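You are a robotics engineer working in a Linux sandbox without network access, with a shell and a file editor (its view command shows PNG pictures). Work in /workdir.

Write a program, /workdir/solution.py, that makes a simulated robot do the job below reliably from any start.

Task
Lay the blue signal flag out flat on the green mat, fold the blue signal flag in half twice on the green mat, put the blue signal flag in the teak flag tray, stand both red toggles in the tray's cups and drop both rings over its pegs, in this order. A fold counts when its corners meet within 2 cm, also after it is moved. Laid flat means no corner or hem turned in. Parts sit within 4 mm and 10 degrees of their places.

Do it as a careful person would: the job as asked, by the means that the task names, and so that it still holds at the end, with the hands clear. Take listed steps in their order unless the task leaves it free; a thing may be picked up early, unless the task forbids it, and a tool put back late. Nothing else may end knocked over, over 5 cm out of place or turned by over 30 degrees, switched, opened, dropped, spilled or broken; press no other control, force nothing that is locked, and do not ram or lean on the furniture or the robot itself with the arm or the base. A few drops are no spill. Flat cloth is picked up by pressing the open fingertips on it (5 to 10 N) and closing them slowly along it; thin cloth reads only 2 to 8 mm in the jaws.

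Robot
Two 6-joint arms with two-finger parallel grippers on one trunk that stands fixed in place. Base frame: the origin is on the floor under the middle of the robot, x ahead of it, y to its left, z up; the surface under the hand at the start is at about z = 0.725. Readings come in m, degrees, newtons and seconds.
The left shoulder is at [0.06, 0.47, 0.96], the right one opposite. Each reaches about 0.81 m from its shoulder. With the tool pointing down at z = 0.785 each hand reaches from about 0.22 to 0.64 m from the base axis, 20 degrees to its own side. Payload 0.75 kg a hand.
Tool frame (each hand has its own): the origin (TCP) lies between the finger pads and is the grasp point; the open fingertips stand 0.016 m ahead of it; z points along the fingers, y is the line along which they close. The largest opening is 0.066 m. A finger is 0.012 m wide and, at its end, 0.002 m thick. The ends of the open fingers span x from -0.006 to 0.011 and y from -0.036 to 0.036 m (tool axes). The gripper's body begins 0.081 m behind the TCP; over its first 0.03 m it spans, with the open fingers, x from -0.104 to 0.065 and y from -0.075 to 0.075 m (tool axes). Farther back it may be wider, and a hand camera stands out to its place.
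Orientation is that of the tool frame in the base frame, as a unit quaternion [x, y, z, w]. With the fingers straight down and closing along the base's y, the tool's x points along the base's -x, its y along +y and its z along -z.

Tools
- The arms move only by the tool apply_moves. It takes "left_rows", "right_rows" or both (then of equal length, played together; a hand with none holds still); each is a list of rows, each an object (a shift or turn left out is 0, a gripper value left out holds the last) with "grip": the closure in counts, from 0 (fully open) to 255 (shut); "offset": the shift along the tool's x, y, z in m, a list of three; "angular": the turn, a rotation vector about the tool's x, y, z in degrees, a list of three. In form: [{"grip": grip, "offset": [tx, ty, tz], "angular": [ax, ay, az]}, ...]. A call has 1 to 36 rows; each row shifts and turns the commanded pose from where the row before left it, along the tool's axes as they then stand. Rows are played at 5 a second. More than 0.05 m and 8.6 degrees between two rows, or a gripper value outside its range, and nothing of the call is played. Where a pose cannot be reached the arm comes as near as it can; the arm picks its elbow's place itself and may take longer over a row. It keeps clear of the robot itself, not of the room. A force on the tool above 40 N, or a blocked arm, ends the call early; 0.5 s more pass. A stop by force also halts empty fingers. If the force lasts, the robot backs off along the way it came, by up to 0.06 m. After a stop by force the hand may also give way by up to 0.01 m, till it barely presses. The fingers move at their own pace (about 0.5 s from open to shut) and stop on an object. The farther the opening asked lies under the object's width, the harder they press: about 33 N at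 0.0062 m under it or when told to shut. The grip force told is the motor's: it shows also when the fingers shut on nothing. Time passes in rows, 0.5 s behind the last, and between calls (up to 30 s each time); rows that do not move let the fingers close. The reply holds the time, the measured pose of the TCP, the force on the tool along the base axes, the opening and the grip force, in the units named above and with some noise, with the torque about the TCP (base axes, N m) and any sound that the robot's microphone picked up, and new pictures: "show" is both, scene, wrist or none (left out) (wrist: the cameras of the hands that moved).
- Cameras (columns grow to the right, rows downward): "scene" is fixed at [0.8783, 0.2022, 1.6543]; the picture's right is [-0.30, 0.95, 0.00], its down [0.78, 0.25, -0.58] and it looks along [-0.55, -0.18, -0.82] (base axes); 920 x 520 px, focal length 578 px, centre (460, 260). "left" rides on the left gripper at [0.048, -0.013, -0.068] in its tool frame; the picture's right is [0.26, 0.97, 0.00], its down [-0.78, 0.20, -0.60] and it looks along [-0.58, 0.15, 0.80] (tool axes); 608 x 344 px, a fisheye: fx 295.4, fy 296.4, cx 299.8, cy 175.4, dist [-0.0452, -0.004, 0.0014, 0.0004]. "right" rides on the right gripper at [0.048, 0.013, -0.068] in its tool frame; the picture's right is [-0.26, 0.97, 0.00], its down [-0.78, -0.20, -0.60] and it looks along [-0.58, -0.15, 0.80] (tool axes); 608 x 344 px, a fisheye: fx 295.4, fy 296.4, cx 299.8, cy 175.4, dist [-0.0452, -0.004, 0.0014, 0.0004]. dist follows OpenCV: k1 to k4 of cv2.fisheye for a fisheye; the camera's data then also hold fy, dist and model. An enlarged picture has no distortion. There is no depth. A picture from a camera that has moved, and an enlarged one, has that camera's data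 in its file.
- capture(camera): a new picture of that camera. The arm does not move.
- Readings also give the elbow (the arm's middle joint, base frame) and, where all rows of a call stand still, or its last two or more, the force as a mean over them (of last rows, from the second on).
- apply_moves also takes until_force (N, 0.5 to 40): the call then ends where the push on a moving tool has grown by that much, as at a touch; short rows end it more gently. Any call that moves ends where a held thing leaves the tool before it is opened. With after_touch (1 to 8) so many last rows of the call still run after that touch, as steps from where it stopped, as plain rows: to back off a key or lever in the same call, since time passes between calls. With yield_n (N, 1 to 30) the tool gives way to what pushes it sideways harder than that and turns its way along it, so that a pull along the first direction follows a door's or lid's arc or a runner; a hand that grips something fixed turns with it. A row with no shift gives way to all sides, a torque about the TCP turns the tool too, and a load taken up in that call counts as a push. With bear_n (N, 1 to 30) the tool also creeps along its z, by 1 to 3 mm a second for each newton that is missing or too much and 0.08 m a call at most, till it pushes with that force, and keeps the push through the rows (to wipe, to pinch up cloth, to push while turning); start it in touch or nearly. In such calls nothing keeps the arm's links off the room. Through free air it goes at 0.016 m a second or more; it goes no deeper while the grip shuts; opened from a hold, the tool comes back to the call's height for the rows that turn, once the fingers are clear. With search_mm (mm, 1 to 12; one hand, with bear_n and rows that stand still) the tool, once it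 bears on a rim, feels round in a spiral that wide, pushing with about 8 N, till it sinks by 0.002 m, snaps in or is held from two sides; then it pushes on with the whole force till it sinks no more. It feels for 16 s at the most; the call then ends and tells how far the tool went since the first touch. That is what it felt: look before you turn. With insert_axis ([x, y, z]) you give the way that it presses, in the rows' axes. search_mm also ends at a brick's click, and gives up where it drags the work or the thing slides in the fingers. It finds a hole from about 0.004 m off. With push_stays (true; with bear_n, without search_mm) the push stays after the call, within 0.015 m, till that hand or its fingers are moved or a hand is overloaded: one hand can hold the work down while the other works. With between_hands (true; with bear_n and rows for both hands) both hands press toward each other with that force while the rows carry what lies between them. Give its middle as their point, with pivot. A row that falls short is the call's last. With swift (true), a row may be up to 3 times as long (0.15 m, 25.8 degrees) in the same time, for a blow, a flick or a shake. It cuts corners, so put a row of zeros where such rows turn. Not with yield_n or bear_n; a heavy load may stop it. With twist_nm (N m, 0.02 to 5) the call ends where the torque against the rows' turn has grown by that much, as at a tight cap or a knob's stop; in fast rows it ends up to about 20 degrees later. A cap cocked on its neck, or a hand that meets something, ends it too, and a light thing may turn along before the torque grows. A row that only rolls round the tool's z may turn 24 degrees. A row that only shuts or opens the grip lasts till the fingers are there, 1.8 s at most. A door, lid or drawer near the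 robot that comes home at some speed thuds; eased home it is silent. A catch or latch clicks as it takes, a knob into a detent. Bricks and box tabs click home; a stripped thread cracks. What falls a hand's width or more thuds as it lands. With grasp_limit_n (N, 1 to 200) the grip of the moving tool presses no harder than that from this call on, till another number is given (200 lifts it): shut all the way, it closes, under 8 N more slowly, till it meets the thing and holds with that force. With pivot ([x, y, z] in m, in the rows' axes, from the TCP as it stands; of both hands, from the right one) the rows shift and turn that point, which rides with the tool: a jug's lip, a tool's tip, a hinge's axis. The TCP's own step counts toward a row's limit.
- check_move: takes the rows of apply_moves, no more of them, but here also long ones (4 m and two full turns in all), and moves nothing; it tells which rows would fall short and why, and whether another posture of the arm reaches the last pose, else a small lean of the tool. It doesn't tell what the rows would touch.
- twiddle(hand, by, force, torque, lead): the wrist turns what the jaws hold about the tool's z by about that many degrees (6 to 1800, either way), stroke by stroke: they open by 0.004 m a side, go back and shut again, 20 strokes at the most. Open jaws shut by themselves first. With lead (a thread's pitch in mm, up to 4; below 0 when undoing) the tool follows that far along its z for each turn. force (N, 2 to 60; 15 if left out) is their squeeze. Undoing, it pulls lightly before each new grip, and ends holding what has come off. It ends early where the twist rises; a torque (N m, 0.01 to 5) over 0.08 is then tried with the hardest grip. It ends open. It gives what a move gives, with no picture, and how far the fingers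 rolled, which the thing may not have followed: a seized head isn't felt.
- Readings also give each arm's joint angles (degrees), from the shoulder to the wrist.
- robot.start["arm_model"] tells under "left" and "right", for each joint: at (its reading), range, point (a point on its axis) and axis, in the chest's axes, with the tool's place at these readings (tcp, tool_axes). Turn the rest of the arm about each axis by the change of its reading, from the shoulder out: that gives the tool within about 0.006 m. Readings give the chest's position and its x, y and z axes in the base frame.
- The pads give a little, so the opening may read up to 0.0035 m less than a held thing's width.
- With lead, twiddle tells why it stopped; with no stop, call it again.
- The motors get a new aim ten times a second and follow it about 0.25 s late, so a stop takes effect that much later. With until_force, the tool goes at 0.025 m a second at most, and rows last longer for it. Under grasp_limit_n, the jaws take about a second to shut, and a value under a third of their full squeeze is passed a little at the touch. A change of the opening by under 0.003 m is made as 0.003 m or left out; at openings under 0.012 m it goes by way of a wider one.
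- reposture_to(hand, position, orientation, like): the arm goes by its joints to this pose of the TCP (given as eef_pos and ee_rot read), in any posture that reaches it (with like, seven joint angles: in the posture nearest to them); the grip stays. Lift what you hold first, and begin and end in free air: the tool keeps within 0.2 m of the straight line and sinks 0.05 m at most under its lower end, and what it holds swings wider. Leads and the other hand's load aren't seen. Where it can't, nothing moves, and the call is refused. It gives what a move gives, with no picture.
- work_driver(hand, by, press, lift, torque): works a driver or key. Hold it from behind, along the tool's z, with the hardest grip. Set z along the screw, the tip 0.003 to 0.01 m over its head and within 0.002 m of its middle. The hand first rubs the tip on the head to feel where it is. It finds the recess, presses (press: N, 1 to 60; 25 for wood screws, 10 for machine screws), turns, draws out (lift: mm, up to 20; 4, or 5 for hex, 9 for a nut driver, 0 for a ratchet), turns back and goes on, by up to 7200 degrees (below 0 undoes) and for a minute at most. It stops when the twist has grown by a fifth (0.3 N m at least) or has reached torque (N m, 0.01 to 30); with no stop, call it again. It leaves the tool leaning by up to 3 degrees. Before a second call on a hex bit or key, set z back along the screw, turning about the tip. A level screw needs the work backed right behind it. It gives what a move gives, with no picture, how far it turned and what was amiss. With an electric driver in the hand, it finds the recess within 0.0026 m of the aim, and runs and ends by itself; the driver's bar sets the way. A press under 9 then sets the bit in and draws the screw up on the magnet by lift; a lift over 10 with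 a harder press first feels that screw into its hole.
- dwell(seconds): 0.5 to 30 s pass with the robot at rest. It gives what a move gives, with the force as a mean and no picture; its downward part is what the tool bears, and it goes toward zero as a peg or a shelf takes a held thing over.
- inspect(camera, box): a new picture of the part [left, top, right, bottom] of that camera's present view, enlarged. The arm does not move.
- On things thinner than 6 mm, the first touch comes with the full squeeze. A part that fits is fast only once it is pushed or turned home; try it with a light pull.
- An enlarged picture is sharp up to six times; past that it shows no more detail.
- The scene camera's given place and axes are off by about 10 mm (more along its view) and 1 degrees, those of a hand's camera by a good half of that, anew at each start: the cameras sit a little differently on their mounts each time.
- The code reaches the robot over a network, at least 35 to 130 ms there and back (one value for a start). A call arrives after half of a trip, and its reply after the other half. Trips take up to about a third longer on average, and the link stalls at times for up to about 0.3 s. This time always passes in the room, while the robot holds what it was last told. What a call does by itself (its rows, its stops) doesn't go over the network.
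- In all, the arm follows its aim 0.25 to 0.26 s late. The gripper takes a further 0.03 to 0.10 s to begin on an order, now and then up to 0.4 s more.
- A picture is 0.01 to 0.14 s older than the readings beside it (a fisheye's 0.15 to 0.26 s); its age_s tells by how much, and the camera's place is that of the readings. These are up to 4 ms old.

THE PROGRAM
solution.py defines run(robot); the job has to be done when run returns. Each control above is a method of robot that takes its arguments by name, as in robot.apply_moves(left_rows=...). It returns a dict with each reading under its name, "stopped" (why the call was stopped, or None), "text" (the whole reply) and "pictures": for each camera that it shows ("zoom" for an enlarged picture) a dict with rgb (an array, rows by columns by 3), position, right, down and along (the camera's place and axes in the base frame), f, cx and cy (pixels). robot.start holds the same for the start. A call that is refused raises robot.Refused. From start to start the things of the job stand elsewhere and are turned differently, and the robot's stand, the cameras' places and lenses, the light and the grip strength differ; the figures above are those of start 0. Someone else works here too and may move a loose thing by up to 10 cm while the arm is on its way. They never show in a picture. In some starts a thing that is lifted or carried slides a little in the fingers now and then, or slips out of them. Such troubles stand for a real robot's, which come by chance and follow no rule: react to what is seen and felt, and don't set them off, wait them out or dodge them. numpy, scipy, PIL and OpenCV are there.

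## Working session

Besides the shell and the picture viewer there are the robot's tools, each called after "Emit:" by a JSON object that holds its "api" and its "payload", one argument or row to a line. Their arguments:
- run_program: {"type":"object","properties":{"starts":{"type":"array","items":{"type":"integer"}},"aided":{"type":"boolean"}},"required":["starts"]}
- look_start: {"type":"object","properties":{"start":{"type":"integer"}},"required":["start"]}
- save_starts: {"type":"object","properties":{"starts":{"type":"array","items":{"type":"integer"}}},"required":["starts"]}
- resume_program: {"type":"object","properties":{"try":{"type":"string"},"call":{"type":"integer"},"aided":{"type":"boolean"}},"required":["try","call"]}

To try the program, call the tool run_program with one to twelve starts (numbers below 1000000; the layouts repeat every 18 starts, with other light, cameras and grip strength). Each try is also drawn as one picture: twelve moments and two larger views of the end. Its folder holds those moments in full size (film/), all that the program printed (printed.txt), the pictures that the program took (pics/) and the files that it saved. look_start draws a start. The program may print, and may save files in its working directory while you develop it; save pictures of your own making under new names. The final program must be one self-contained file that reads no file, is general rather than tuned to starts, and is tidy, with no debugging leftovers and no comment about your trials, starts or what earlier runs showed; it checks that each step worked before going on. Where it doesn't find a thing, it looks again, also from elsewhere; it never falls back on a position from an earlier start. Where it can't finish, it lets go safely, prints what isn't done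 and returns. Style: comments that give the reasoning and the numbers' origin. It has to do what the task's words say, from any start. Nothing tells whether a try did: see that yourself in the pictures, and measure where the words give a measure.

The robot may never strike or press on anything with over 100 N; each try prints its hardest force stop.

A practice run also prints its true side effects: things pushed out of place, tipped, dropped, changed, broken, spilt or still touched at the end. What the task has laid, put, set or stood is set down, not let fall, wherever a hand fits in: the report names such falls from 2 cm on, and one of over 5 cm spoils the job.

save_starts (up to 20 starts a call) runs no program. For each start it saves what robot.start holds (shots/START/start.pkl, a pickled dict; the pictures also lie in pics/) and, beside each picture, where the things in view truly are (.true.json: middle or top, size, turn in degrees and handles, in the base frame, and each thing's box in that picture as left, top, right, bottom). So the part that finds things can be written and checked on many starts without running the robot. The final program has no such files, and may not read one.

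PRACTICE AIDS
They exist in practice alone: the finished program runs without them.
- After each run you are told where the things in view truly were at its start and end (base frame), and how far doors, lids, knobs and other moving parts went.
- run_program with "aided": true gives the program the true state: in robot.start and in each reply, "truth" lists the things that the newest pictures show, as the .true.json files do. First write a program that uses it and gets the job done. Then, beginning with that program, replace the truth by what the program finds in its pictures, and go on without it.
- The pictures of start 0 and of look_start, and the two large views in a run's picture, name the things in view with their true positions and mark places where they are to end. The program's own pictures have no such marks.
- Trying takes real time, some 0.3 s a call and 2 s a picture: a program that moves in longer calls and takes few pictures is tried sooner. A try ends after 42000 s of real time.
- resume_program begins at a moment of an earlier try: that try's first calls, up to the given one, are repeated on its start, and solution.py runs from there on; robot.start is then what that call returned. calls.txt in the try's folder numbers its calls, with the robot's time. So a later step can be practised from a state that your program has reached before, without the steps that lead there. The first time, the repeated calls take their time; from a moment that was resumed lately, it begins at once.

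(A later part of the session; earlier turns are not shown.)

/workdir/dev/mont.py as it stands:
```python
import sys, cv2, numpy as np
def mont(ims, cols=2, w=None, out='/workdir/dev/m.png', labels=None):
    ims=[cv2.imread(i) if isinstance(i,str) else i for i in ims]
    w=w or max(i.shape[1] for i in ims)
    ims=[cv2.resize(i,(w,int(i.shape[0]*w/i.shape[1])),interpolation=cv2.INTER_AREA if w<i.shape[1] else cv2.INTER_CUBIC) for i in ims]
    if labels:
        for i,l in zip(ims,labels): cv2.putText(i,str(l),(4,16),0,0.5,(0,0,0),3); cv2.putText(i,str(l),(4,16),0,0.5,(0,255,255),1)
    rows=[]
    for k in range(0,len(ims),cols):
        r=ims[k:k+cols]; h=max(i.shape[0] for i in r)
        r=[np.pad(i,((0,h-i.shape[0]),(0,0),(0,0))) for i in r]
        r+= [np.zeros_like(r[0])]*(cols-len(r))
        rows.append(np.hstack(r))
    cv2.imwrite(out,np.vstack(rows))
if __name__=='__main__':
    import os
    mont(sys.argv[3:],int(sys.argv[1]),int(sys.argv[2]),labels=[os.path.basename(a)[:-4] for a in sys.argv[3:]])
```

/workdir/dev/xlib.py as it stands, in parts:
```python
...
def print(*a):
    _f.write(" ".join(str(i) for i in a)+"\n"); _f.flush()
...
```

Emit:
{"api": "run_program", "payload": {
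  "starts": [276,277,278,279,280,281,282,283,284,285,286,287]
}}

```text
start 276: the program ran to its end; ended at 472 s after 372 calls; force stops 0; side effects: none; picture: runs/066_start276/film.png
truly, at the start (base frame, m): blue signal flag middle [0.416, -0.03, 0.732], its own corners [[0.277, 0.091, 0.725], [0.268, -0.163, 0.736], [0.568, -0.155, 0.725], [0.572, 0.04, 0.727]], 63% lying open; green mat top [0.415, -0.045, 0.725], turned -90.0 degrees; teak flag tray inside top [0.438, -0.355, 0.731], turned -107.0 degrees; teak flag tray middle [0.414, -0.348, 0.741], turned -107.0 degrees; flag toggle middle [0.255, 0.336, 0.734], turned 96.0 degrees; halyard ring middle [0.384, 0.367, 0.728], turned 154.0 degrees; flag toggle middle [0.446, 0.286, 0.734], turned 96.0 degrees; halyard ring middle [0.39, 0.223, 0.737], turned 133.0 degrees; toggle board middle [0.35, 0.285, 0.733], turned -90.0 degrees
truly, at the end (base frame, m): blue signal flag middle [0.447, -0.384, 0.739], its own corners [[0.525, -0.341, 0.746], [0.521, -0.332, 0.744], [0.535, -0.338, 0.734], [0.514, -0.348, 0.752]], 18% lying open; green mat top [0.415, -0.045, 0.725], turned -90.0 degrees; teak flag tray inside top [0.449, -0.365, 0.731], turned -107.0 degrees; teak flag tray middle [0.425, -0.357, 0.741], turned -107.0 degrees; flag toggle middle [0.338, -0.232, 0.757], turned -173.0 degrees; halyard ring middle [0.302, -0.351, 0.738], turned 111.0 degrees; flag toggle middle [0.321, -0.289, 0.757], turned 162.0 degrees; halyard ring middle [0.283, -0.409, 0.738], turned 50.0 degrees; toggle board middle [0.35, 0.285, 0.733], turned -90.0 degrees
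All done.

start 277: the program ran to its end; ended at 435 s after 328 calls; force stops 0; side effects: none; picture: runs/066_start277/film.png
truly, at the start (base frame, m): blue signal flag middle [0.416, 0.07, 0.733], its own corners [[0.277, 0.192, 0.725], [0.267, -0.061, 0.735], [0.565, -0.05, 0.743], [0.572, 0.14, 0.727]], 62% lying open; green mat top [0.415, 0.055, 0.725], turned -90.0 degrees; teak flag tray inside top [0.468, -0.207, 0.731], turned -70.0 degrees; teak flag tray middle [0.445, -0.216, 0.741], turned -70.0 degrees; flag toggle middle [0.323, 0.516, 0.747], turned -12.0 degrees; halyard ring middle [0.268, 0.481, 0.728], turned -68.0 degrees; flag toggle middle [0.355, 0.326, 0.756], turned 142.0 degrees; halyard ring middle [0.403, 0.383, 0.737], turned -159.0 degrees; toggle board middle [0.352, 0.358, 0.733], turned -88.0 degrees
truly, at the end (base frame, m): blue signal flag middle [0.468, -0.225, 0.738], its own corners [[0.503, -0.129, 0.738], [0.494, -0.132, 0.736], [0.497, -0.126, 0.734], [0.495, -0.133, 0.74]], 18% lying open; green mat top [0.415, 0.055, 0.725], turned -90.0 degrees; teak flag tray inside top [0.472, -0.209, 0.731], turned -69.0 degrees; teak flag tray middle [0.449, -0.218, 0.741], turned -69.0 degrees; flag toggle middle [0.303, -0.174, 0.757], turned -104.0 degrees; halyard ring middle [0.371, -0.346, 0.738], turned -54.0 degrees; flag toggle middle [0.325, -0.23, 0.757], turned 83.0 degrees; halyard ring middle [0.349, -0.292, 0.738], turned 171.0 degrees; toggle board middle [0.352, 0.358, 0.733], turned -88.0 degrees
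All done.

start 278: the program ran to its end; ended at 423 s after 350 calls; force stops 0; side effects: none; picture: runs/066_start278/film.png
truly, at the start (base frame, m): blue signal flag middle [0.416, -0.03, 0.732], its own corners [[0.277, 0.091, 0.725], [0.268, -0.163, 0.736], [0.568, -0.155, 0.725], [0.572, 0.04, 0.727]], 63% lying open; green mat top [0.415, -0.045, 0.725], turned -90.0 degrees; teak flag tray inside top [0.459, -0.347, 0.731], turned -100.0 degrees; teak flag tray middle [0.434, -0.343, 0.741], turned -100.0 degrees; flag toggle middle [0.34, 0.346, 0.756], turned -167.0 degrees; halyard ring middle [0.254, 0.368, 0.728], turned -29.0 degrees; flag toggle middle [0.36, 0.224, 0.756], turned -50.0 degrees; halyard ring middle [0.286, 0.218, 0.735], turned -90.0 degrees; toggle board middle [0.35, 0.285, 0.733], turned -90.0 degrees
truly, at the end (base frame, m): blue signal flag middle [0.454, -0.365, 0.738], its own corners [[0.543, -0.304, 0.739], [0.521, -0.308, 0.732], [0.526, -0.306, 0.731], [0.536, -0.302, 0.737]], 19% lying open; green mat top [0.415, -0.045, 0.725], turned -90.0 degrees; teak flag tray inside top [0.464, -0.351, 0.731], turned -100.0 degrees; teak flag tray middle [0.44, -0.347, 0.741], turned -100.0 degrees; flag toggle middle [0.338, -0.234, 0.757], turned 92.0 degrees; halyard ring middle [0.317, -0.358, 0.738], turned 165.0 degrees; flag toggle middle [0.328, -0.293, 0.757], turned -142.0 degrees; halyard ring middle [0.306, -0.416, 0.738], turned 59.0 degrees; toggle board middle [0.35, 0.285, 0.733], turned -90.0 degrees
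All done.

start 279: the program ran to its end; ended at 471 s after 358 calls; force stops 0; side effects: none; picture: runs/066_start279/film.png
truly, at the start (base frame, m): blue signal flag middle [0.416, 0.07, 0.732], its own corners [[0.277, 0.191, 0.725], [0.268, -0.063, 0.736], [0.568, -0.055, 0.725], [0.572, 0.14, 0.727]], 63% lying open; green mat top [0.415, 0.055, 0.725], turned -90.0 degrees; teak flag tray inside top [0.438, -0.302, 0.731], turned -63.0 degrees; teak flag tray middle [0.416, -0.314, 0.741], turned -63.0 degrees; flag toggle middle [0.254, 0.485, 0.747], turned -100.0 degrees; halyard ring middle [0.353, 0.441, 0.737], turned 67.0 degrees; flag toggle middle [0.252, 0.315, 0.734], turned 90.0 degrees; halyard ring middle [0.341, 0.323, 0.737], turned -137.0 degrees; toggle board middle [0.343, 0.381, 0.733], turned -84.0 degrees
truly, at the end (base frame, m): blue signal flag middle [0.439, -0.315, 0.738], its own corners [[0.458, -0.214, 0.746], [0.465, -0.229, 0.739], [0.465, -0.223, 0.734], [0.455, -0.237, 0.753]], 19% lying open; green mat top [0.415, 0.055, 0.725], turned -90.0 degrees; teak flag tray inside top [0.442, -0.299, 0.731], turned -63.0 degrees; teak flag tray middle [0.42, -0.31, 0.741], turned -63.0 degrees; flag toggle middle [0.27, -0.281, 0.757], turned -176.0 degrees; halyard ring middle [0.356, -0.444, 0.738], turned 16.0 degrees; flag toggle middle [0.298, -0.334, 0.757], turned -119.0 degrees; halyard ring middle [0.326, -0.392, 0.738], turned 161.0 degrees; toggle board middle [0.343, 0.385, 0.733], turned -85.0 degrees
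All done.

start 280: the program ran to its end; ended at 461 s after 356 calls; force stops 0; side effects: none; picture: runs/066_start280/film.png
truly, at the start (base frame, m): blue signal flag middle [0.416, -0.03, 0.732], its own corners [[0.277, 0.091, 0.725], [0.268, -0.163, 0.736], [0.568, -0.155, 0.725], [0.572, 0.04, 0.727]], 63% lying open; green mat top [0.415, -0.045, 0.725], turned -90.0 degrees; teak flag tray inside top [0.389, -0.426, 0.731], turned -88.0 degrees; teak flag tray middle [0.364, -0.427, 0.741], turned -88.0 degrees; flag toggle middle [0.379, 0.378, 0.747], turned 138.0 degrees; halyard ring middle [0.304, 0.405, 0.728], turned 136.0 degrees; flag toggle middle [0.424, 0.211, 0.756], turned 82.0 degrees; halyard ring middle [0.333, 0.211, 0.744], turned -73.0 degrees; toggle board middle [0.354, 0.251, 0.733], turned -73.0 degrees
truly, at the end (base frame, m): blue signal flag middle [0.389, -0.43, 0.738], its own corners [[0.462, -0.37, 0.742], [0.464, -0.36, 0.736], [0.467, -0.372, 0.732], [0.452, -0.372, 0.745]], 18% lying open; green mat top [0.415, -0.045, 0.725], turned -90.0 degrees; teak flag tray inside top [0.4, -0.423, 0.731], turned -89.0 degrees; teak flag tray middle [0.375, -0.423, 0.741], turned -89.0 degrees; flag toggle middle [0.256, -0.33, 0.757], turned 38.0 degrees; halyard ring middle [0.256, -0.455, 0.738], turned -35.0 degrees; flag toggle middle [0.256, -0.39, 0.757], turned 14.0 degrees; halyard ring middle [0.258, -0.514, 0.741], turned -92.0 degrees; toggle board middle [0.354, 0.251, 0.733], turned -73.0 degrees
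All done.

start 281: the program ran to its end; ended at 408 s after 327 calls; force stops 0; side effects: none; picture: runs/066_start281/film.png
truly, at the start (base frame, m): blue signal flag middle [0.416, 0.07, 0.732], its own corners [[0.277, 0.191, 0.725], [0.268, -0.063, 0.736], [0.568, -0.055, 0.725], [0.572, 0.14, 0.727]], 63% lying open; green mat top [0.415, 0.055, 0.725], turned -90.0 degrees; teak flag tray inside top [0.442, -0.31, 0.731], turned -82.0 degrees; teak flag tray middle [0.417, -0.313, 0.741], turned -82.0 degrees; flag toggle middle [0.313, 0.499, 0.747], turned -75.0 degrees; halyard ring middle [0.26, 0.478, 0.728], turned -14.0 degrees; flag toggle middle [0.401, 0.323, 0.756], turned 74.0 degrees; halyard ring middle [0.28, 0.316, 0.734], turned 148.0 degrees; toggle board middle [0.351, 0.381, 0.733], turned -91.0 degrees
truly, at the end (base frame, m): blue signal flag middle [0.448, -0.334, 0.739], its own corners [[0.5, -0.249, 0.745], [0.496, -0.261, 0.738], [0.499, -0.259, 0.738], [0.493, -0.264, 0.75]], 17% lying open; green mat top [0.415, 0.055, 0.725], turned -90.0 degrees; teak flag tray inside top [0.449, -0.31, 0.731], turned -82.0 degrees; teak flag tray middle [0.424, -0.313, 0.741], turned -82.0 degrees; flag toggle middle [0.293, -0.236, 0.757], turned 166.0 degrees; halyard ring middle [0.318, -0.42, 0.738], turned -171.0 degrees; flag toggle middle [0.301, -0.295, 0.757], turned -1.0 degrees; halyard ring middle [0.31, -0.361, 0.738], turned 65.0 degrees; toggle board middle [0.351, 0.381, 0.733], turned -91.0 degrees
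All done.

start 282: the program ran to its end; ended at 418 s after 329 calls; force stops 0; side effects: none; picture: runs/066_start282/film.png
truly, at the start (base frame, m): blue signal flag middle [0.416, 0.12, 0.732], its own corners [[0.277, 0.241, 0.725], [0.268, -0.013, 0.736], [0.568, -0.005, 0.725], [0.572, 0.19, 0.727]], 63% lying open; green mat top [0.415, 0.105, 0.725], turned -90.0 degrees; teak flag tray inside top [0.432, -0.278, 0.731], turned -93.0 degrees; teak flag tray middle [0.407, -0.277, 0.741], turned -93.0 degrees; flag toggle middle [0.259, 0.498, 0.747], turned 37.0 degrees; halyard ring middle [0.362, 0.527, 0.728], turned -75.0 degrees; flag toggle middle [0.326, 0.372, 0.756], turned 173.0 degrees; halyard ring middle [0.32, 0.439, 0.737], turned 144.0 degrees; toggle board middle [0.35, 0.435, 0.733], turned -90.0 degrees
truly, at the end (base frame, m): blue signal flag middle [0.423, -0.308, 0.737], its own corners [[0.504, -0.239, 0.734], [0.49, -0.255, 0.732], [0.499, -0.252, 0.731], [0.499, -0.242, 0.736]], 17% lying open; green mat top [0.415, 0.105, 0.725], turned -90.0 degrees; teak flag tray inside top [0.431, -0.281, 0.731], turned -94.0 degrees; teak flag tray middle [0.406, -0.279, 0.741], turned -94.0 degrees; flag toggle middle [0.293, -0.176, 0.757], turned -59.0 degrees; halyard ring middle [0.279, -0.362, 0.738], turned -91.0 degrees; flag toggle middle [0.289, -0.236, 0.757], turned 61.0 degrees; halyard ring middle [0.283, -0.302, 0.738], turned 139.0 degrees; toggle board middle [0.349, 0.436, 0.733], turned -90.0 degrees
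All done.

start 283: the program ran to its end; ended at 419 s after 356 calls; force stops 0; side effects: none; picture: runs/066_start283/film.png
truly, at the start (base frame, m): blue signal flag middle [0.416, -0.03, 0.732], its own corners [[0.277, 0.091, 0.725], [0.268, -0.163, 0.736], [0.568, -0.155, 0.725], [0.572, 0.04, 0.727]], 63% lying open; green mat top [0.415, -0.045, 0.725], turned -90.0 degrees; teak flag tray inside top [0.419, -0.39, 0.731], turned -94.0 degrees; teak flag tray middle [0.394, -0.389, 0.741], turned -94.0 degrees; flag toggle middle [0.373, 0.409, 0.747], turned 166.0 degrees; halyard ring middle [0.31, 0.328, 0.737], turned 171.0 degrees; flag toggle middle [0.427, 0.256, 0.756], turned -130.0 degrees; halyard ring middle [0.422, 0.305, 0.737], turned -135.0 degrees; toggle board middle [0.37, 0.27, 0.733], turned -95.0 degrees
truly, at the end (base frame, m): blue signal flag middle [0.422, -0.412, 0.739], its own corners [[0.492, -0.356, 0.742], [0.479, -0.367, 0.734], [0.497, -0.377, 0.734], [0.488, -0.353, 0.736]], 16% lying open; green mat top [0.415, -0.045, 0.725], turned -90.0 degrees; teak flag tray inside top [0.426, -0.391, 0.731], turned -94.0 degrees; teak flag tray middle [0.401, -0.39, 0.741], turned -94.0 degrees; flag toggle middle [0.288, -0.287, 0.757], turned 72.0 degrees; halyard ring middle [0.278, -0.411, 0.738], turned 56.0 degrees; flag toggle middle [0.284, -0.346, 0.757], turned 142.0 degrees; halyard ring middle [0.275, -0.471, 0.738], turned 168.0 degrees; toggle board middle [0.374, 0.273, 0.733], turned -94.0 degrees
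All done.

start 284: the program ran to its end; ended at 461 s after 377 calls; force stops 0; side effects: none; picture: runs/066_start284/film.png
truly, at the start (base frame, m): blue signal flag middle [0.466, -0.08, 0.732], its own corners [[0.327, 0.041, 0.725], [0.318, -0.213, 0.736], [0.618, -0.205, 0.725], [0.622, -0.01, 0.727]], 63% lying open; green mat top [0.465, -0.095, 0.725], turned -90.0 degrees; teak flag tray inside top [0.493, -0.411, 0.731], turned -72.0 degrees; teak flag tray middle [0.469, -0.418, 0.741], turned -72.0 degrees; flag toggle middle [0.437, 0.36, 0.747], turned -60.0 degrees; halyard ring middle [0.351, 0.316, 0.728], turned 21.0 degrees; flag toggle middle [0.305, 0.219, 0.734], turned 82.0 degrees; halyard ring middle [0.39, 0.246, 0.741], turned 167.0 degrees; toggle board middle [0.4, 0.235, 0.733], turned -90.0 degrees
truly, at the end (base frame, m): blue signal flag middle [0.48, -0.414, 0.737], its own corners [[0.529, -0.334, 0.735], [0.529, -0.329, 0.737], [0.535, -0.353, 0.746], [0.526, -0.336, 0.738]], 18% lying open; green mat top [0.465, -0.095, 0.725], turned -90.0 degrees; teak flag tray inside top [0.489, -0.412, 0.731], turned -72.0 degrees; teak flag tray middle [0.466, -0.42, 0.741], turned -72.0 degrees; flag toggle middle [0.323, -0.366, 0.757], turned -129.0 degrees; halyard ring middle [0.361, -0.487, 0.738], turned 63.0 degrees; flag toggle middle [0.341, -0.423, 0.757], turned 171.0 degrees; halyard ring middle [0.381, -0.542, 0.738], turned 150.0 degrees; toggle board middle [0.4, 0.235, 0.733], turned -90.0 degrees
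All done.

start 285: the program ran to its end; ended at 498 s after 380 calls; force stops 0; side effects: none; picture: runs/066_start285/film.png
truly, at the start (base frame, m): blue signal flag middle [0.416, -0.03, 0.732], its own corners [[0.277, 0.091, 0.725], [0.268, -0.163, 0.736], [0.568, -0.155, 0.725], [0.572, 0.04, 0.727]], 63% lying open; green mat top [0.415, -0.045, 0.725], turned -90.0 degrees; teak flag tray inside top [0.394, -0.397, 0.731], turned -104.0 degrees; teak flag tray middle [0.37, -0.39, 0.741], turned -104.0 degrees; flag toggle middle [0.372, 0.427, 0.734], turned -155.0 degrees; halyard ring middle [0.298, 0.356, 0.734], turned -77.0 degrees; flag toggle middle [0.401, 0.374, 0.734], turned 162.0 degrees; halyard ring middle [0.425, 0.238, 0.735], turned -94.0 degrees; toggle board middle [0.35, 0.285, 0.733], turned -90.0 degrees
truly, at the end (base frame, m): blue signal flag middle [0.389, -0.419, 0.738], its own corners [[0.471, -0.371, 0.734], [0.466, -0.365, 0.734], [0.465, -0.362, 0.734], [0.46, -0.37, 0.736]], 15% lying open; green mat top [0.415, -0.045, 0.725], turned -90.0 degrees; teak flag tray inside top [0.404, -0.402, 0.731], turned -106.0 degrees; teak flag tray middle [0.38, -0.395, 0.741], turned -106.0 degrees; flag toggle middle [0.292, -0.271, 0.757], turned -106.0 degrees; halyard ring middle [0.255, -0.392, 0.738], turned -63.0 degrees; flag toggle middle [0.275, -0.33, 0.757], turned -133.0 degrees; halyard ring middle [0.24, -0.451, 0.738], turned 67.0 degrees; toggle board middle [0.349, 0.286, 0.733], turned -90.0 degrees
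All done.

start 286: the program ran to its end; ended at 441 s after 358 calls; force stops 0; side effects: none; picture: runs/066_start286/film.png
truly, at the start (base frame, m): blue signal flag middle [0.416, 0.12, 0.732], its own corners [[0.277, 0.241, 0.725], [0.268, -0.013, 0.736], [0.568, -0.005, 0.725], [0.572, 0.19, 0.727]], 63% lying open; green mat top [0.415, 0.105, 0.725], turned -90.0 degrees; teak flag tray inside top [0.39, -0.242, 0.731], turned -84.0 degrees; teak flag tray middle [0.365, -0.245, 0.741], turned -84.0 degrees; flag toggle middle [0.323, 0.539, 0.747], turned 119.0 degrees; halyard ring middle [0.299, 0.465, 0.742], turned 133.0 degrees; flag toggle middle [0.326, 0.34, 0.734], turned 2.0 degrees; halyard ring middle [0.318, 0.403, 0.744], turned -90.0 degrees; toggle board middle [0.35, 0.435, 0.733], turned -90.0 degrees
truly, at the end (base frame, m): blue signal flag middle [0.391, -0.269, 0.738], its own corners [[0.455, -0.181, 0.732], [0.449, -0.198, 0.731], [0.44, -0.192, 0.732], [0.45, -0.189, 0.733]], 18% lying open; green mat top [0.415, 0.105, 0.725], turned -90.0 degrees; teak flag tray inside top [0.391, -0.244, 0.731], turned -84.0 degrees; teak flag tray middle [0.367, -0.246, 0.741], turned -84.0 degrees; flag toggle middle [0.238, -0.165, 0.757], turned 5.0 degrees; halyard ring middle [0.25, -0.289, 0.738], turned 171.0 degrees; flag toggle middle [0.244, -0.224, 0.757], turned 117.0 degrees; halyard ring middle [0.256, -0.348, 0.738], turned -159.0 degrees; toggle board middle [0.35, 0.435, 0.733], turned -90.0 degrees
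All done.

start 287: the program ran to its end; ended at 463 s after 369 calls; force stops 0; side effects: none; picture: runs/066_start287/film.png
truly, at the start (base frame, m): blue signal flag middle [0.416, -0.03, 0.732], its own corners [[0.277, 0.091, 0.725], [0.268, -0.163, 0.736], [0.568, -0.155, 0.725], [0.572, 0.04, 0.727]], 63% lying open; green mat top [0.415, -0.045, 0.725], turned -90.0 degrees; teak flag tray inside top [0.426, -0.382, 0.731], turned -114.0 degrees; teak flag tray middle [0.403, -0.372, 0.741], turned -114.0 degrees; flag toggle middle [0.313, 0.401, 0.747], turned 142.0 degrees; halyard ring middle [0.371, 0.386, 0.728], turned -47.0 degrees; flag toggle middle [0.406, 0.215, 0.756], turned -60.0 degrees; halyard ring middle [0.361, 0.285, 0.737], turned -129.0 degrees; toggle board middle [0.348, 0.259, 0.733], turned -79.0 degrees
truly, at the end (base frame, m): blue signal flag middle [0.429, -0.388, 0.739], its own corners [[0.52, -0.364, 0.736], [0.507, -0.364, 0.736], [0.513, -0.363, 0.739], [0.514, -0.368, 0.733]], 16% lying open; green mat top [0.415, -0.045, 0.725], turned -90.0 degrees; teak flag tray inside top [0.43, -0.386, 0.731], turned -116.0 degrees; teak flag tray middle [0.407, -0.375, 0.741], turned -116.0 degrees; flag toggle middle [0.342, -0.238, 0.757], turned 7.0 degrees; halyard ring middle [0.286, -0.35, 0.738], turned -99.0 degrees; flag toggle middle [0.315, -0.292, 0.757], turned -150.0 degrees; halyard ring middle [0.259, -0.405, 0.738], turned 173.0 degrees; toggle board middle [0.344, 0.253, 0.733], turned -79.0 degrees
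All done.
```

```bash
cd /workdir; ls runs/066_start276; cat > /tmp/c66.py <<'E'
import numpy as np, itertools
C={276:[[0.525, -0.341, 0.746], [0.521, -0.332, 0.744], [0.535, -0.338, 0.734], [0.514, -0.348, 0.752]],
277:[[0.503, -0.129, 0.738], [0.494, -0.132, 0.736], [0.497, -0.126, 0.734], [0.495, -0.133, 0.74]],
278:[[0.543, -0.304, 0.739], [0.521, -0.308, 0.732], [0.526, -0.306, 0.731], [0.536, -0.302, 0.737]],
279:[[0.458, -0.214, 0.746], [0.465, -0.229, 0.739], [0.465, -0.223, 0.734], [0.455, -0.237, 0.753]],
280:[[0.462, -0.37, 0.742], [0.464, -0.36, 0.736], [0.467, -0.372, 0.732], [0.452, -0.372, 0.745]],
281:[[0.5, -0.249, 0.745], [0.496, -0.261, 0.738], [0.499, -0.259, 0.738], [0.493, -0.264, 0.75]],
282:[[0.504, -0.239, 0.734], [0.49, -0.255, 0.732], [0.499, -0.252, 0.731], [0.499, -0.242, 0.736]],
283:[[0.492, -0.356, 0.742], [0.479, -0.367, 0.734], [0.497, -0.377, 0.734], [0.488, -0.353, 0.736]],
284:[[0.529, -0.334, 0.735], [0.529, -0.329, 0.737], [0.535, -0.353, 0.746], [0.526, -0.336, 0.738]],
285:[[0.471, -0.371, 0.734], [0.466, -0.365, 0.734], [0.465, -0.362, 0.734], [0.46, -0.37, 0.736]],
286:[[0.455, -0.181, 0.732], [0.449, -0.198, 0.731], [0.44, -0.192, 0.732], [0.45, -0.189, 0.733]],
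287:[[0.52, -0.364, 0.736], [0.507, -0.364, 0.736], [0.513, -0.363, 0.739], [0.514, -0.368, 0.733]]}
for s,c in C.items():
    c=np.array(c)*1000
    d={f"{i}{j}":(round(np.linalg.norm(c[i]-c[j])),round(np.linalg.norm((c[i]-c[j])[:2]))) for i,j in itertools.combinations(range(4),2)}
    print(s,'max3d',max(v[0] for v in d.values()),'max2d',max(v[1] for v in d.values()),d)
E
python3 /tmp/c66.py
```

```text
calls.txt
film
film.png
pics
printed.txt
solution.py
276 max3d 29 max2d 23 {'01': (10, 10), '02': (16, 10), '03': (14, 13), '12': (18, 15), '13': (19, 17), '23': (29, 23)}
277 max3d 10 max2d 9 {'01': (10, 9), '02': (8, 7), '03': (9, 9), '12': (7, 7), '13': (4, 1), '23': (9, 7)}
278 max3d 23 max2d 22 {'01': (23, 22), '02': (19, 17), '03': (8, 7), '12': (5, 5), '13': (17, 16), '23': (12, 11)}
279 max3d 26 max2d 23 {'01': (18, 17), '02': (17, 11), '03': (24, 23), '12': (8, 6), '13': (19, 13), '23': (26, 17)}
280 max3d 20 max2d 17 {'01': (12, 10), '02': (11, 5), '03': (11, 10), '12': (13, 12), '13': (19, 17), '23': (20, 15)}
281 max3d 17 max2d 17 {'01': (14, 13), '02': (12, 10), '03': (17, 17), '12': (4, 4), '13': (13, 4), '23': (14, 8)}
282 max3d 21 max2d 21 {'01': (21, 21), '02': (14, 14), '03': (6, 6), '12': (10, 9), '13': (16, 16), '23': (11, 10)}
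283 max3d 26 max2d 26 {'01': (19, 17), '02': (23, 22), '03': (8, 5), '12': (21, 21), '13': (17, 17), '23': (26, 26)}
284 max3d 26 max2d 25 {'01': (5, 5), '02': (23, 20), '03': (5, 4), '12': (26, 25), '13': (8, 8), '23': (21, 19)}
285 max3d 11 max2d 11 {'01': (8, 8), '02': (11, 11), '03': (11, 11), '12': (3, 3), '13': (8, 8), '23': (10, 9)}
286 max3d 19 max2d 19 {'01': (18, 18), '02': (19, 19), '03': (9, 9), '12': (11, 11), '13': (9, 9), '23': (10, 10)}
287 max3d 13 max2d 13 {'01': (13, 13), '02': (8, 7), '03': (8, 7), '12': (7, 6), '13': (9, 8), '23': (8, 5)}
```

View /workdir/runs/066_start280/film.png

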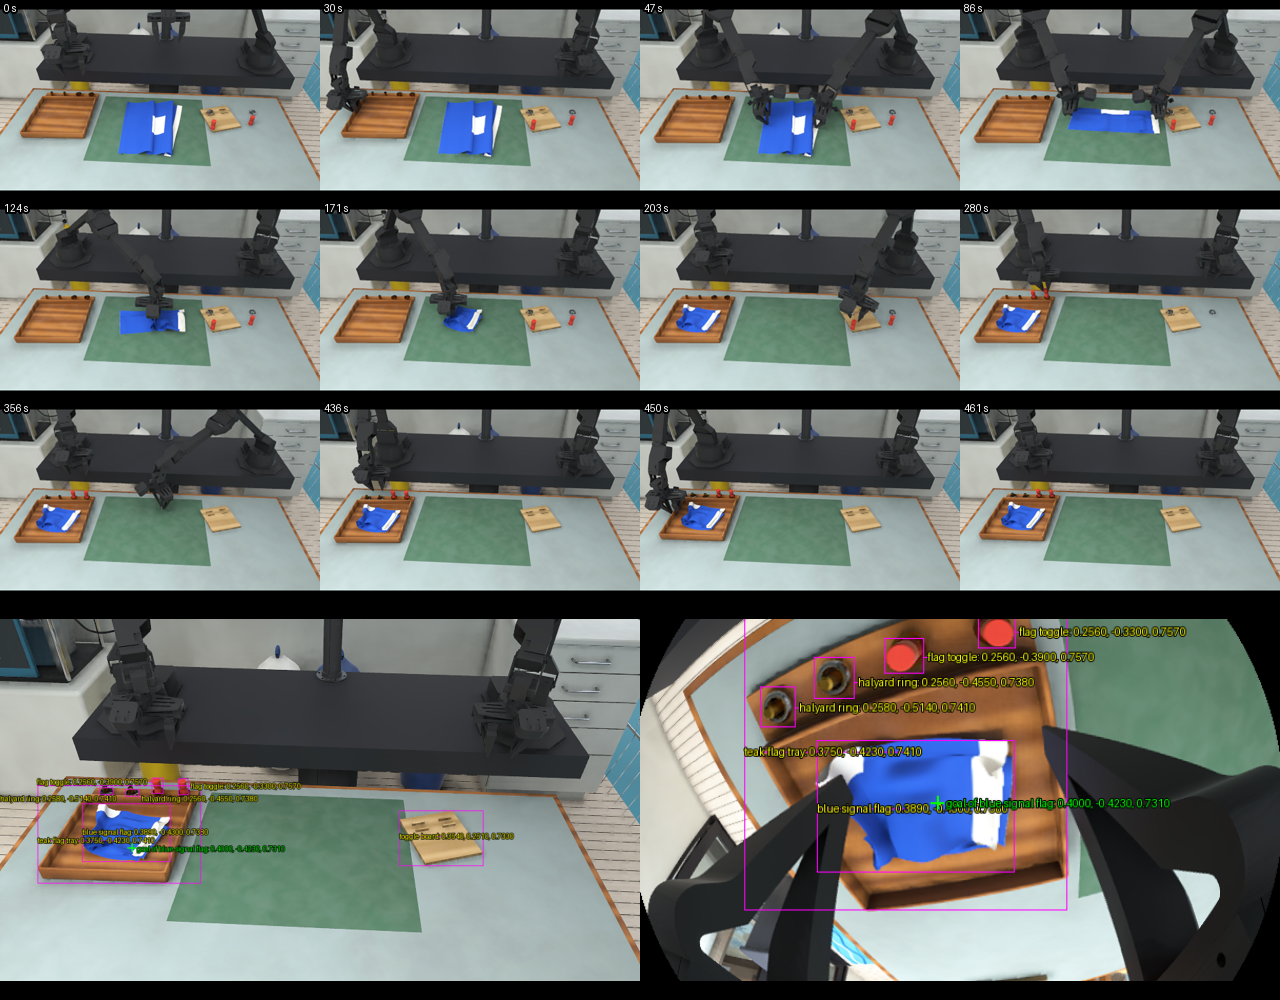

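View /workdir/runs/066_start276/film.png

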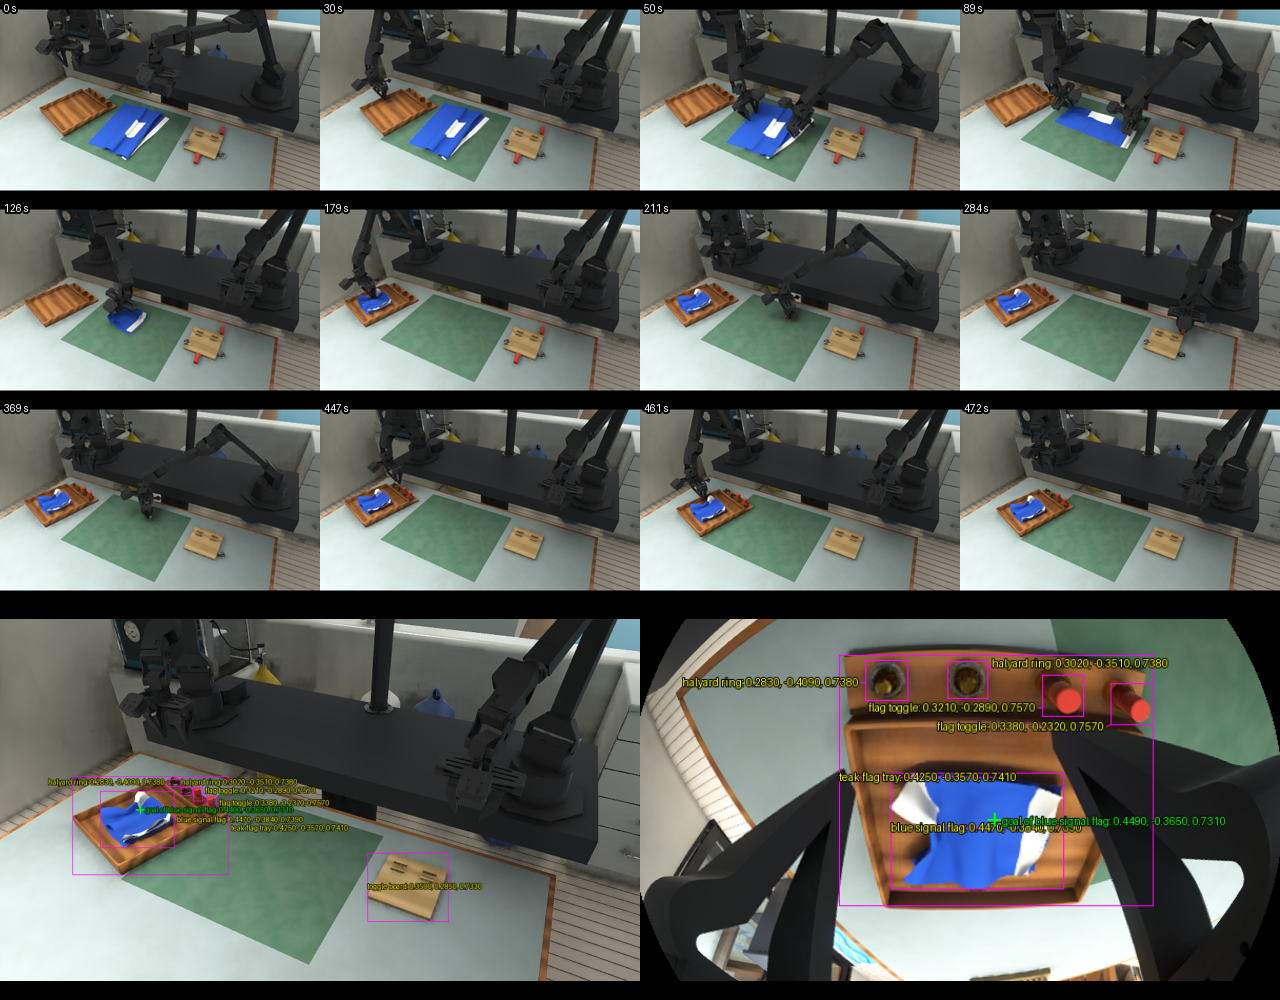

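```bash
cd /workdir; cmp solution.py runs/066_start280/solution.py && echo "solution.py is the tested file"; grep -nE "open\(|pickle|dbg|truth|np\.load|imread|imwrite" solution.py; grep -nE "^(import|from) " solution.py; grep -niE "#.*\b(trial|run [0-9]|start [0-9]|earlier run)" solution.py; ls runs/066_start280/pics/*.png | tail -8; ls runs/066_start280/film; cat runs/066_start2*/printed.txt | sort | uniq -c
```

```text
solution.py is the tested file
2:import itertools
4:import cv2
5:import numpy as np
6:from scipy import ndimage
7:from scipy.optimize import least_squares
8:from scipy.spatial.transform import Rotation
runs/066_start280/pics/384_right.png
runs/066_start280/pics/385_zoom.png
runs/066_start280/pics/386_zoom.png
runs/066_start280/pics/387_scene.png
runs/066_start280/pics/388_right.png
runs/066_start280/pics/389_right.png
runs/066_start280/pics/390_zoom.png
runs/066_start280/pics/391_zoom.png
00_0s.png
01_30s.png
02_47s.png
03_86s.png
04_124s.png
05_171s.png
06_203s.png
07_280s.png
08_356s.png
09_436s.png
10_450s.png
11_461s.png
     12 All done.
```

```bash
cd /workdir; python3 dev/mont.py 2 600 runs/066_start280/pics/390_zoom.png runs/066_start280/pics/391_zoom.png; python3 - <<'E'
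import numpy as np
# spacing of the four seated parts at the end: they should lie in one row, 60/65/60 mm apart
P={276:[(.338,-.232),(.321,-.289),(.302,-.351),(.283,-.409)],277:[(.303,-.174),(.325,-.23),(.349,-.292),(.371,-.346)],
278:[(.338,-.234),(.328,-.293),(.317,-.358),(.306,-.416)],279:[(.27,-.281),(.298,-.334),(.326,-.392),(.356,-.444)],
280:[(.256,-.33),(.256,-.39),(.256,-.455),(.258,-.514)],281:[(.293,-.236),(.301,-.295),(.31,-.361),(.318,-.42)],
282:[(.293,-.176),(.289,-.236),(.283,-.302),(.279,-.362)],283:[(.288,-.287),(.284,-.346),(.278,-.411),(.275,-.471)],
284:[(.323,-.366),(.341,-.423),(.361,-.487),(.381,-.542)],285:[(.292,-.271),(.275,-.33),(.255,-.392),(.24,-.451)],
286:[(.238,-.165),(.244,-.224),(.25,-.289),(.256,-.348)],287:[(.342,-.238),(.315,-.292),(.286,-.35),(.259,-.405)]}
for s,p in P.items():
    p=np.array(p)*1000; c=p.mean(0); u=np.linalg.svd(p-c)[2][0]; u*=np.sign((p[3]-p[0])@u)
    print(s,'worst offset from an ideal row, mm:',np.linalg.norm(p-c-np.outer([-92.5,-32.5,32.5,92.5],u),axis=1).max().round(1))
E
```

```text
276 worst offset from an ideal row, mm: 0.7
277 worst offset from an ideal row, mm: 1.3
278 worst offset from an ideal row, mm: 0.8
279 worst offset from an ideal row, mm: 1.6
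280 worst offset from an ideal row, mm: 1.0
281 worst offset from an ideal row, mm: 0.8
282 worst offset from an ideal row, mm: 0.8
283 worst offset from an ideal row, mm: 0.9
284 worst offset from an ideal row, mm: 1.7
285 worst offset from an ideal row, mm: 1.4
286 worst offset from an ideal row, mm: 0.6
287 worst offset from an ideal row, mm: 1.0
```

View /workdir/dev/m.png

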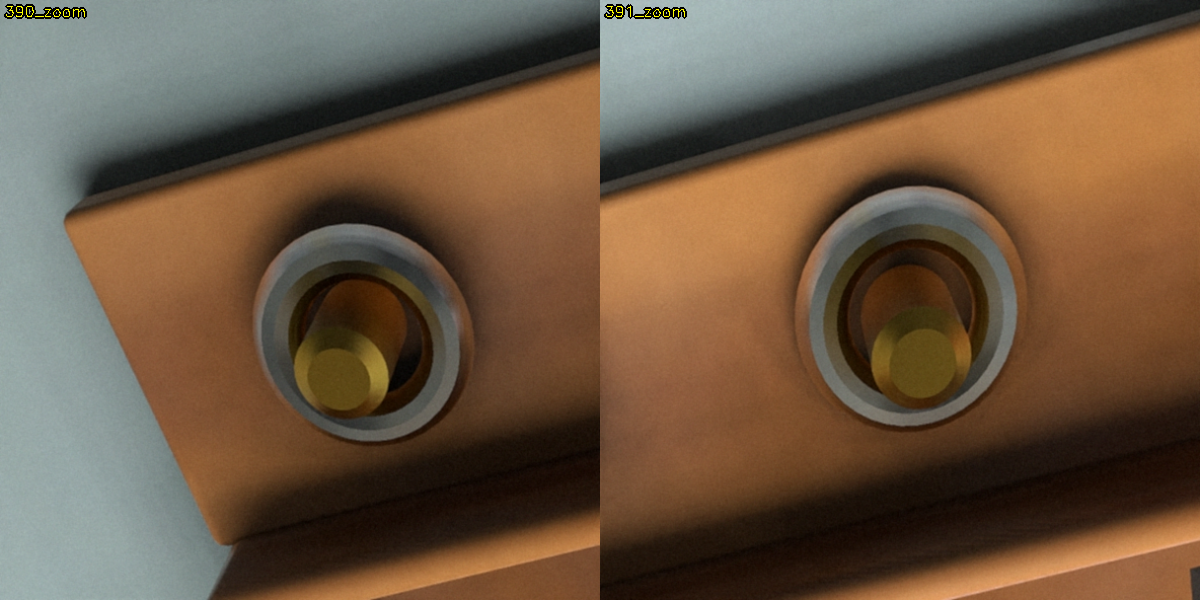

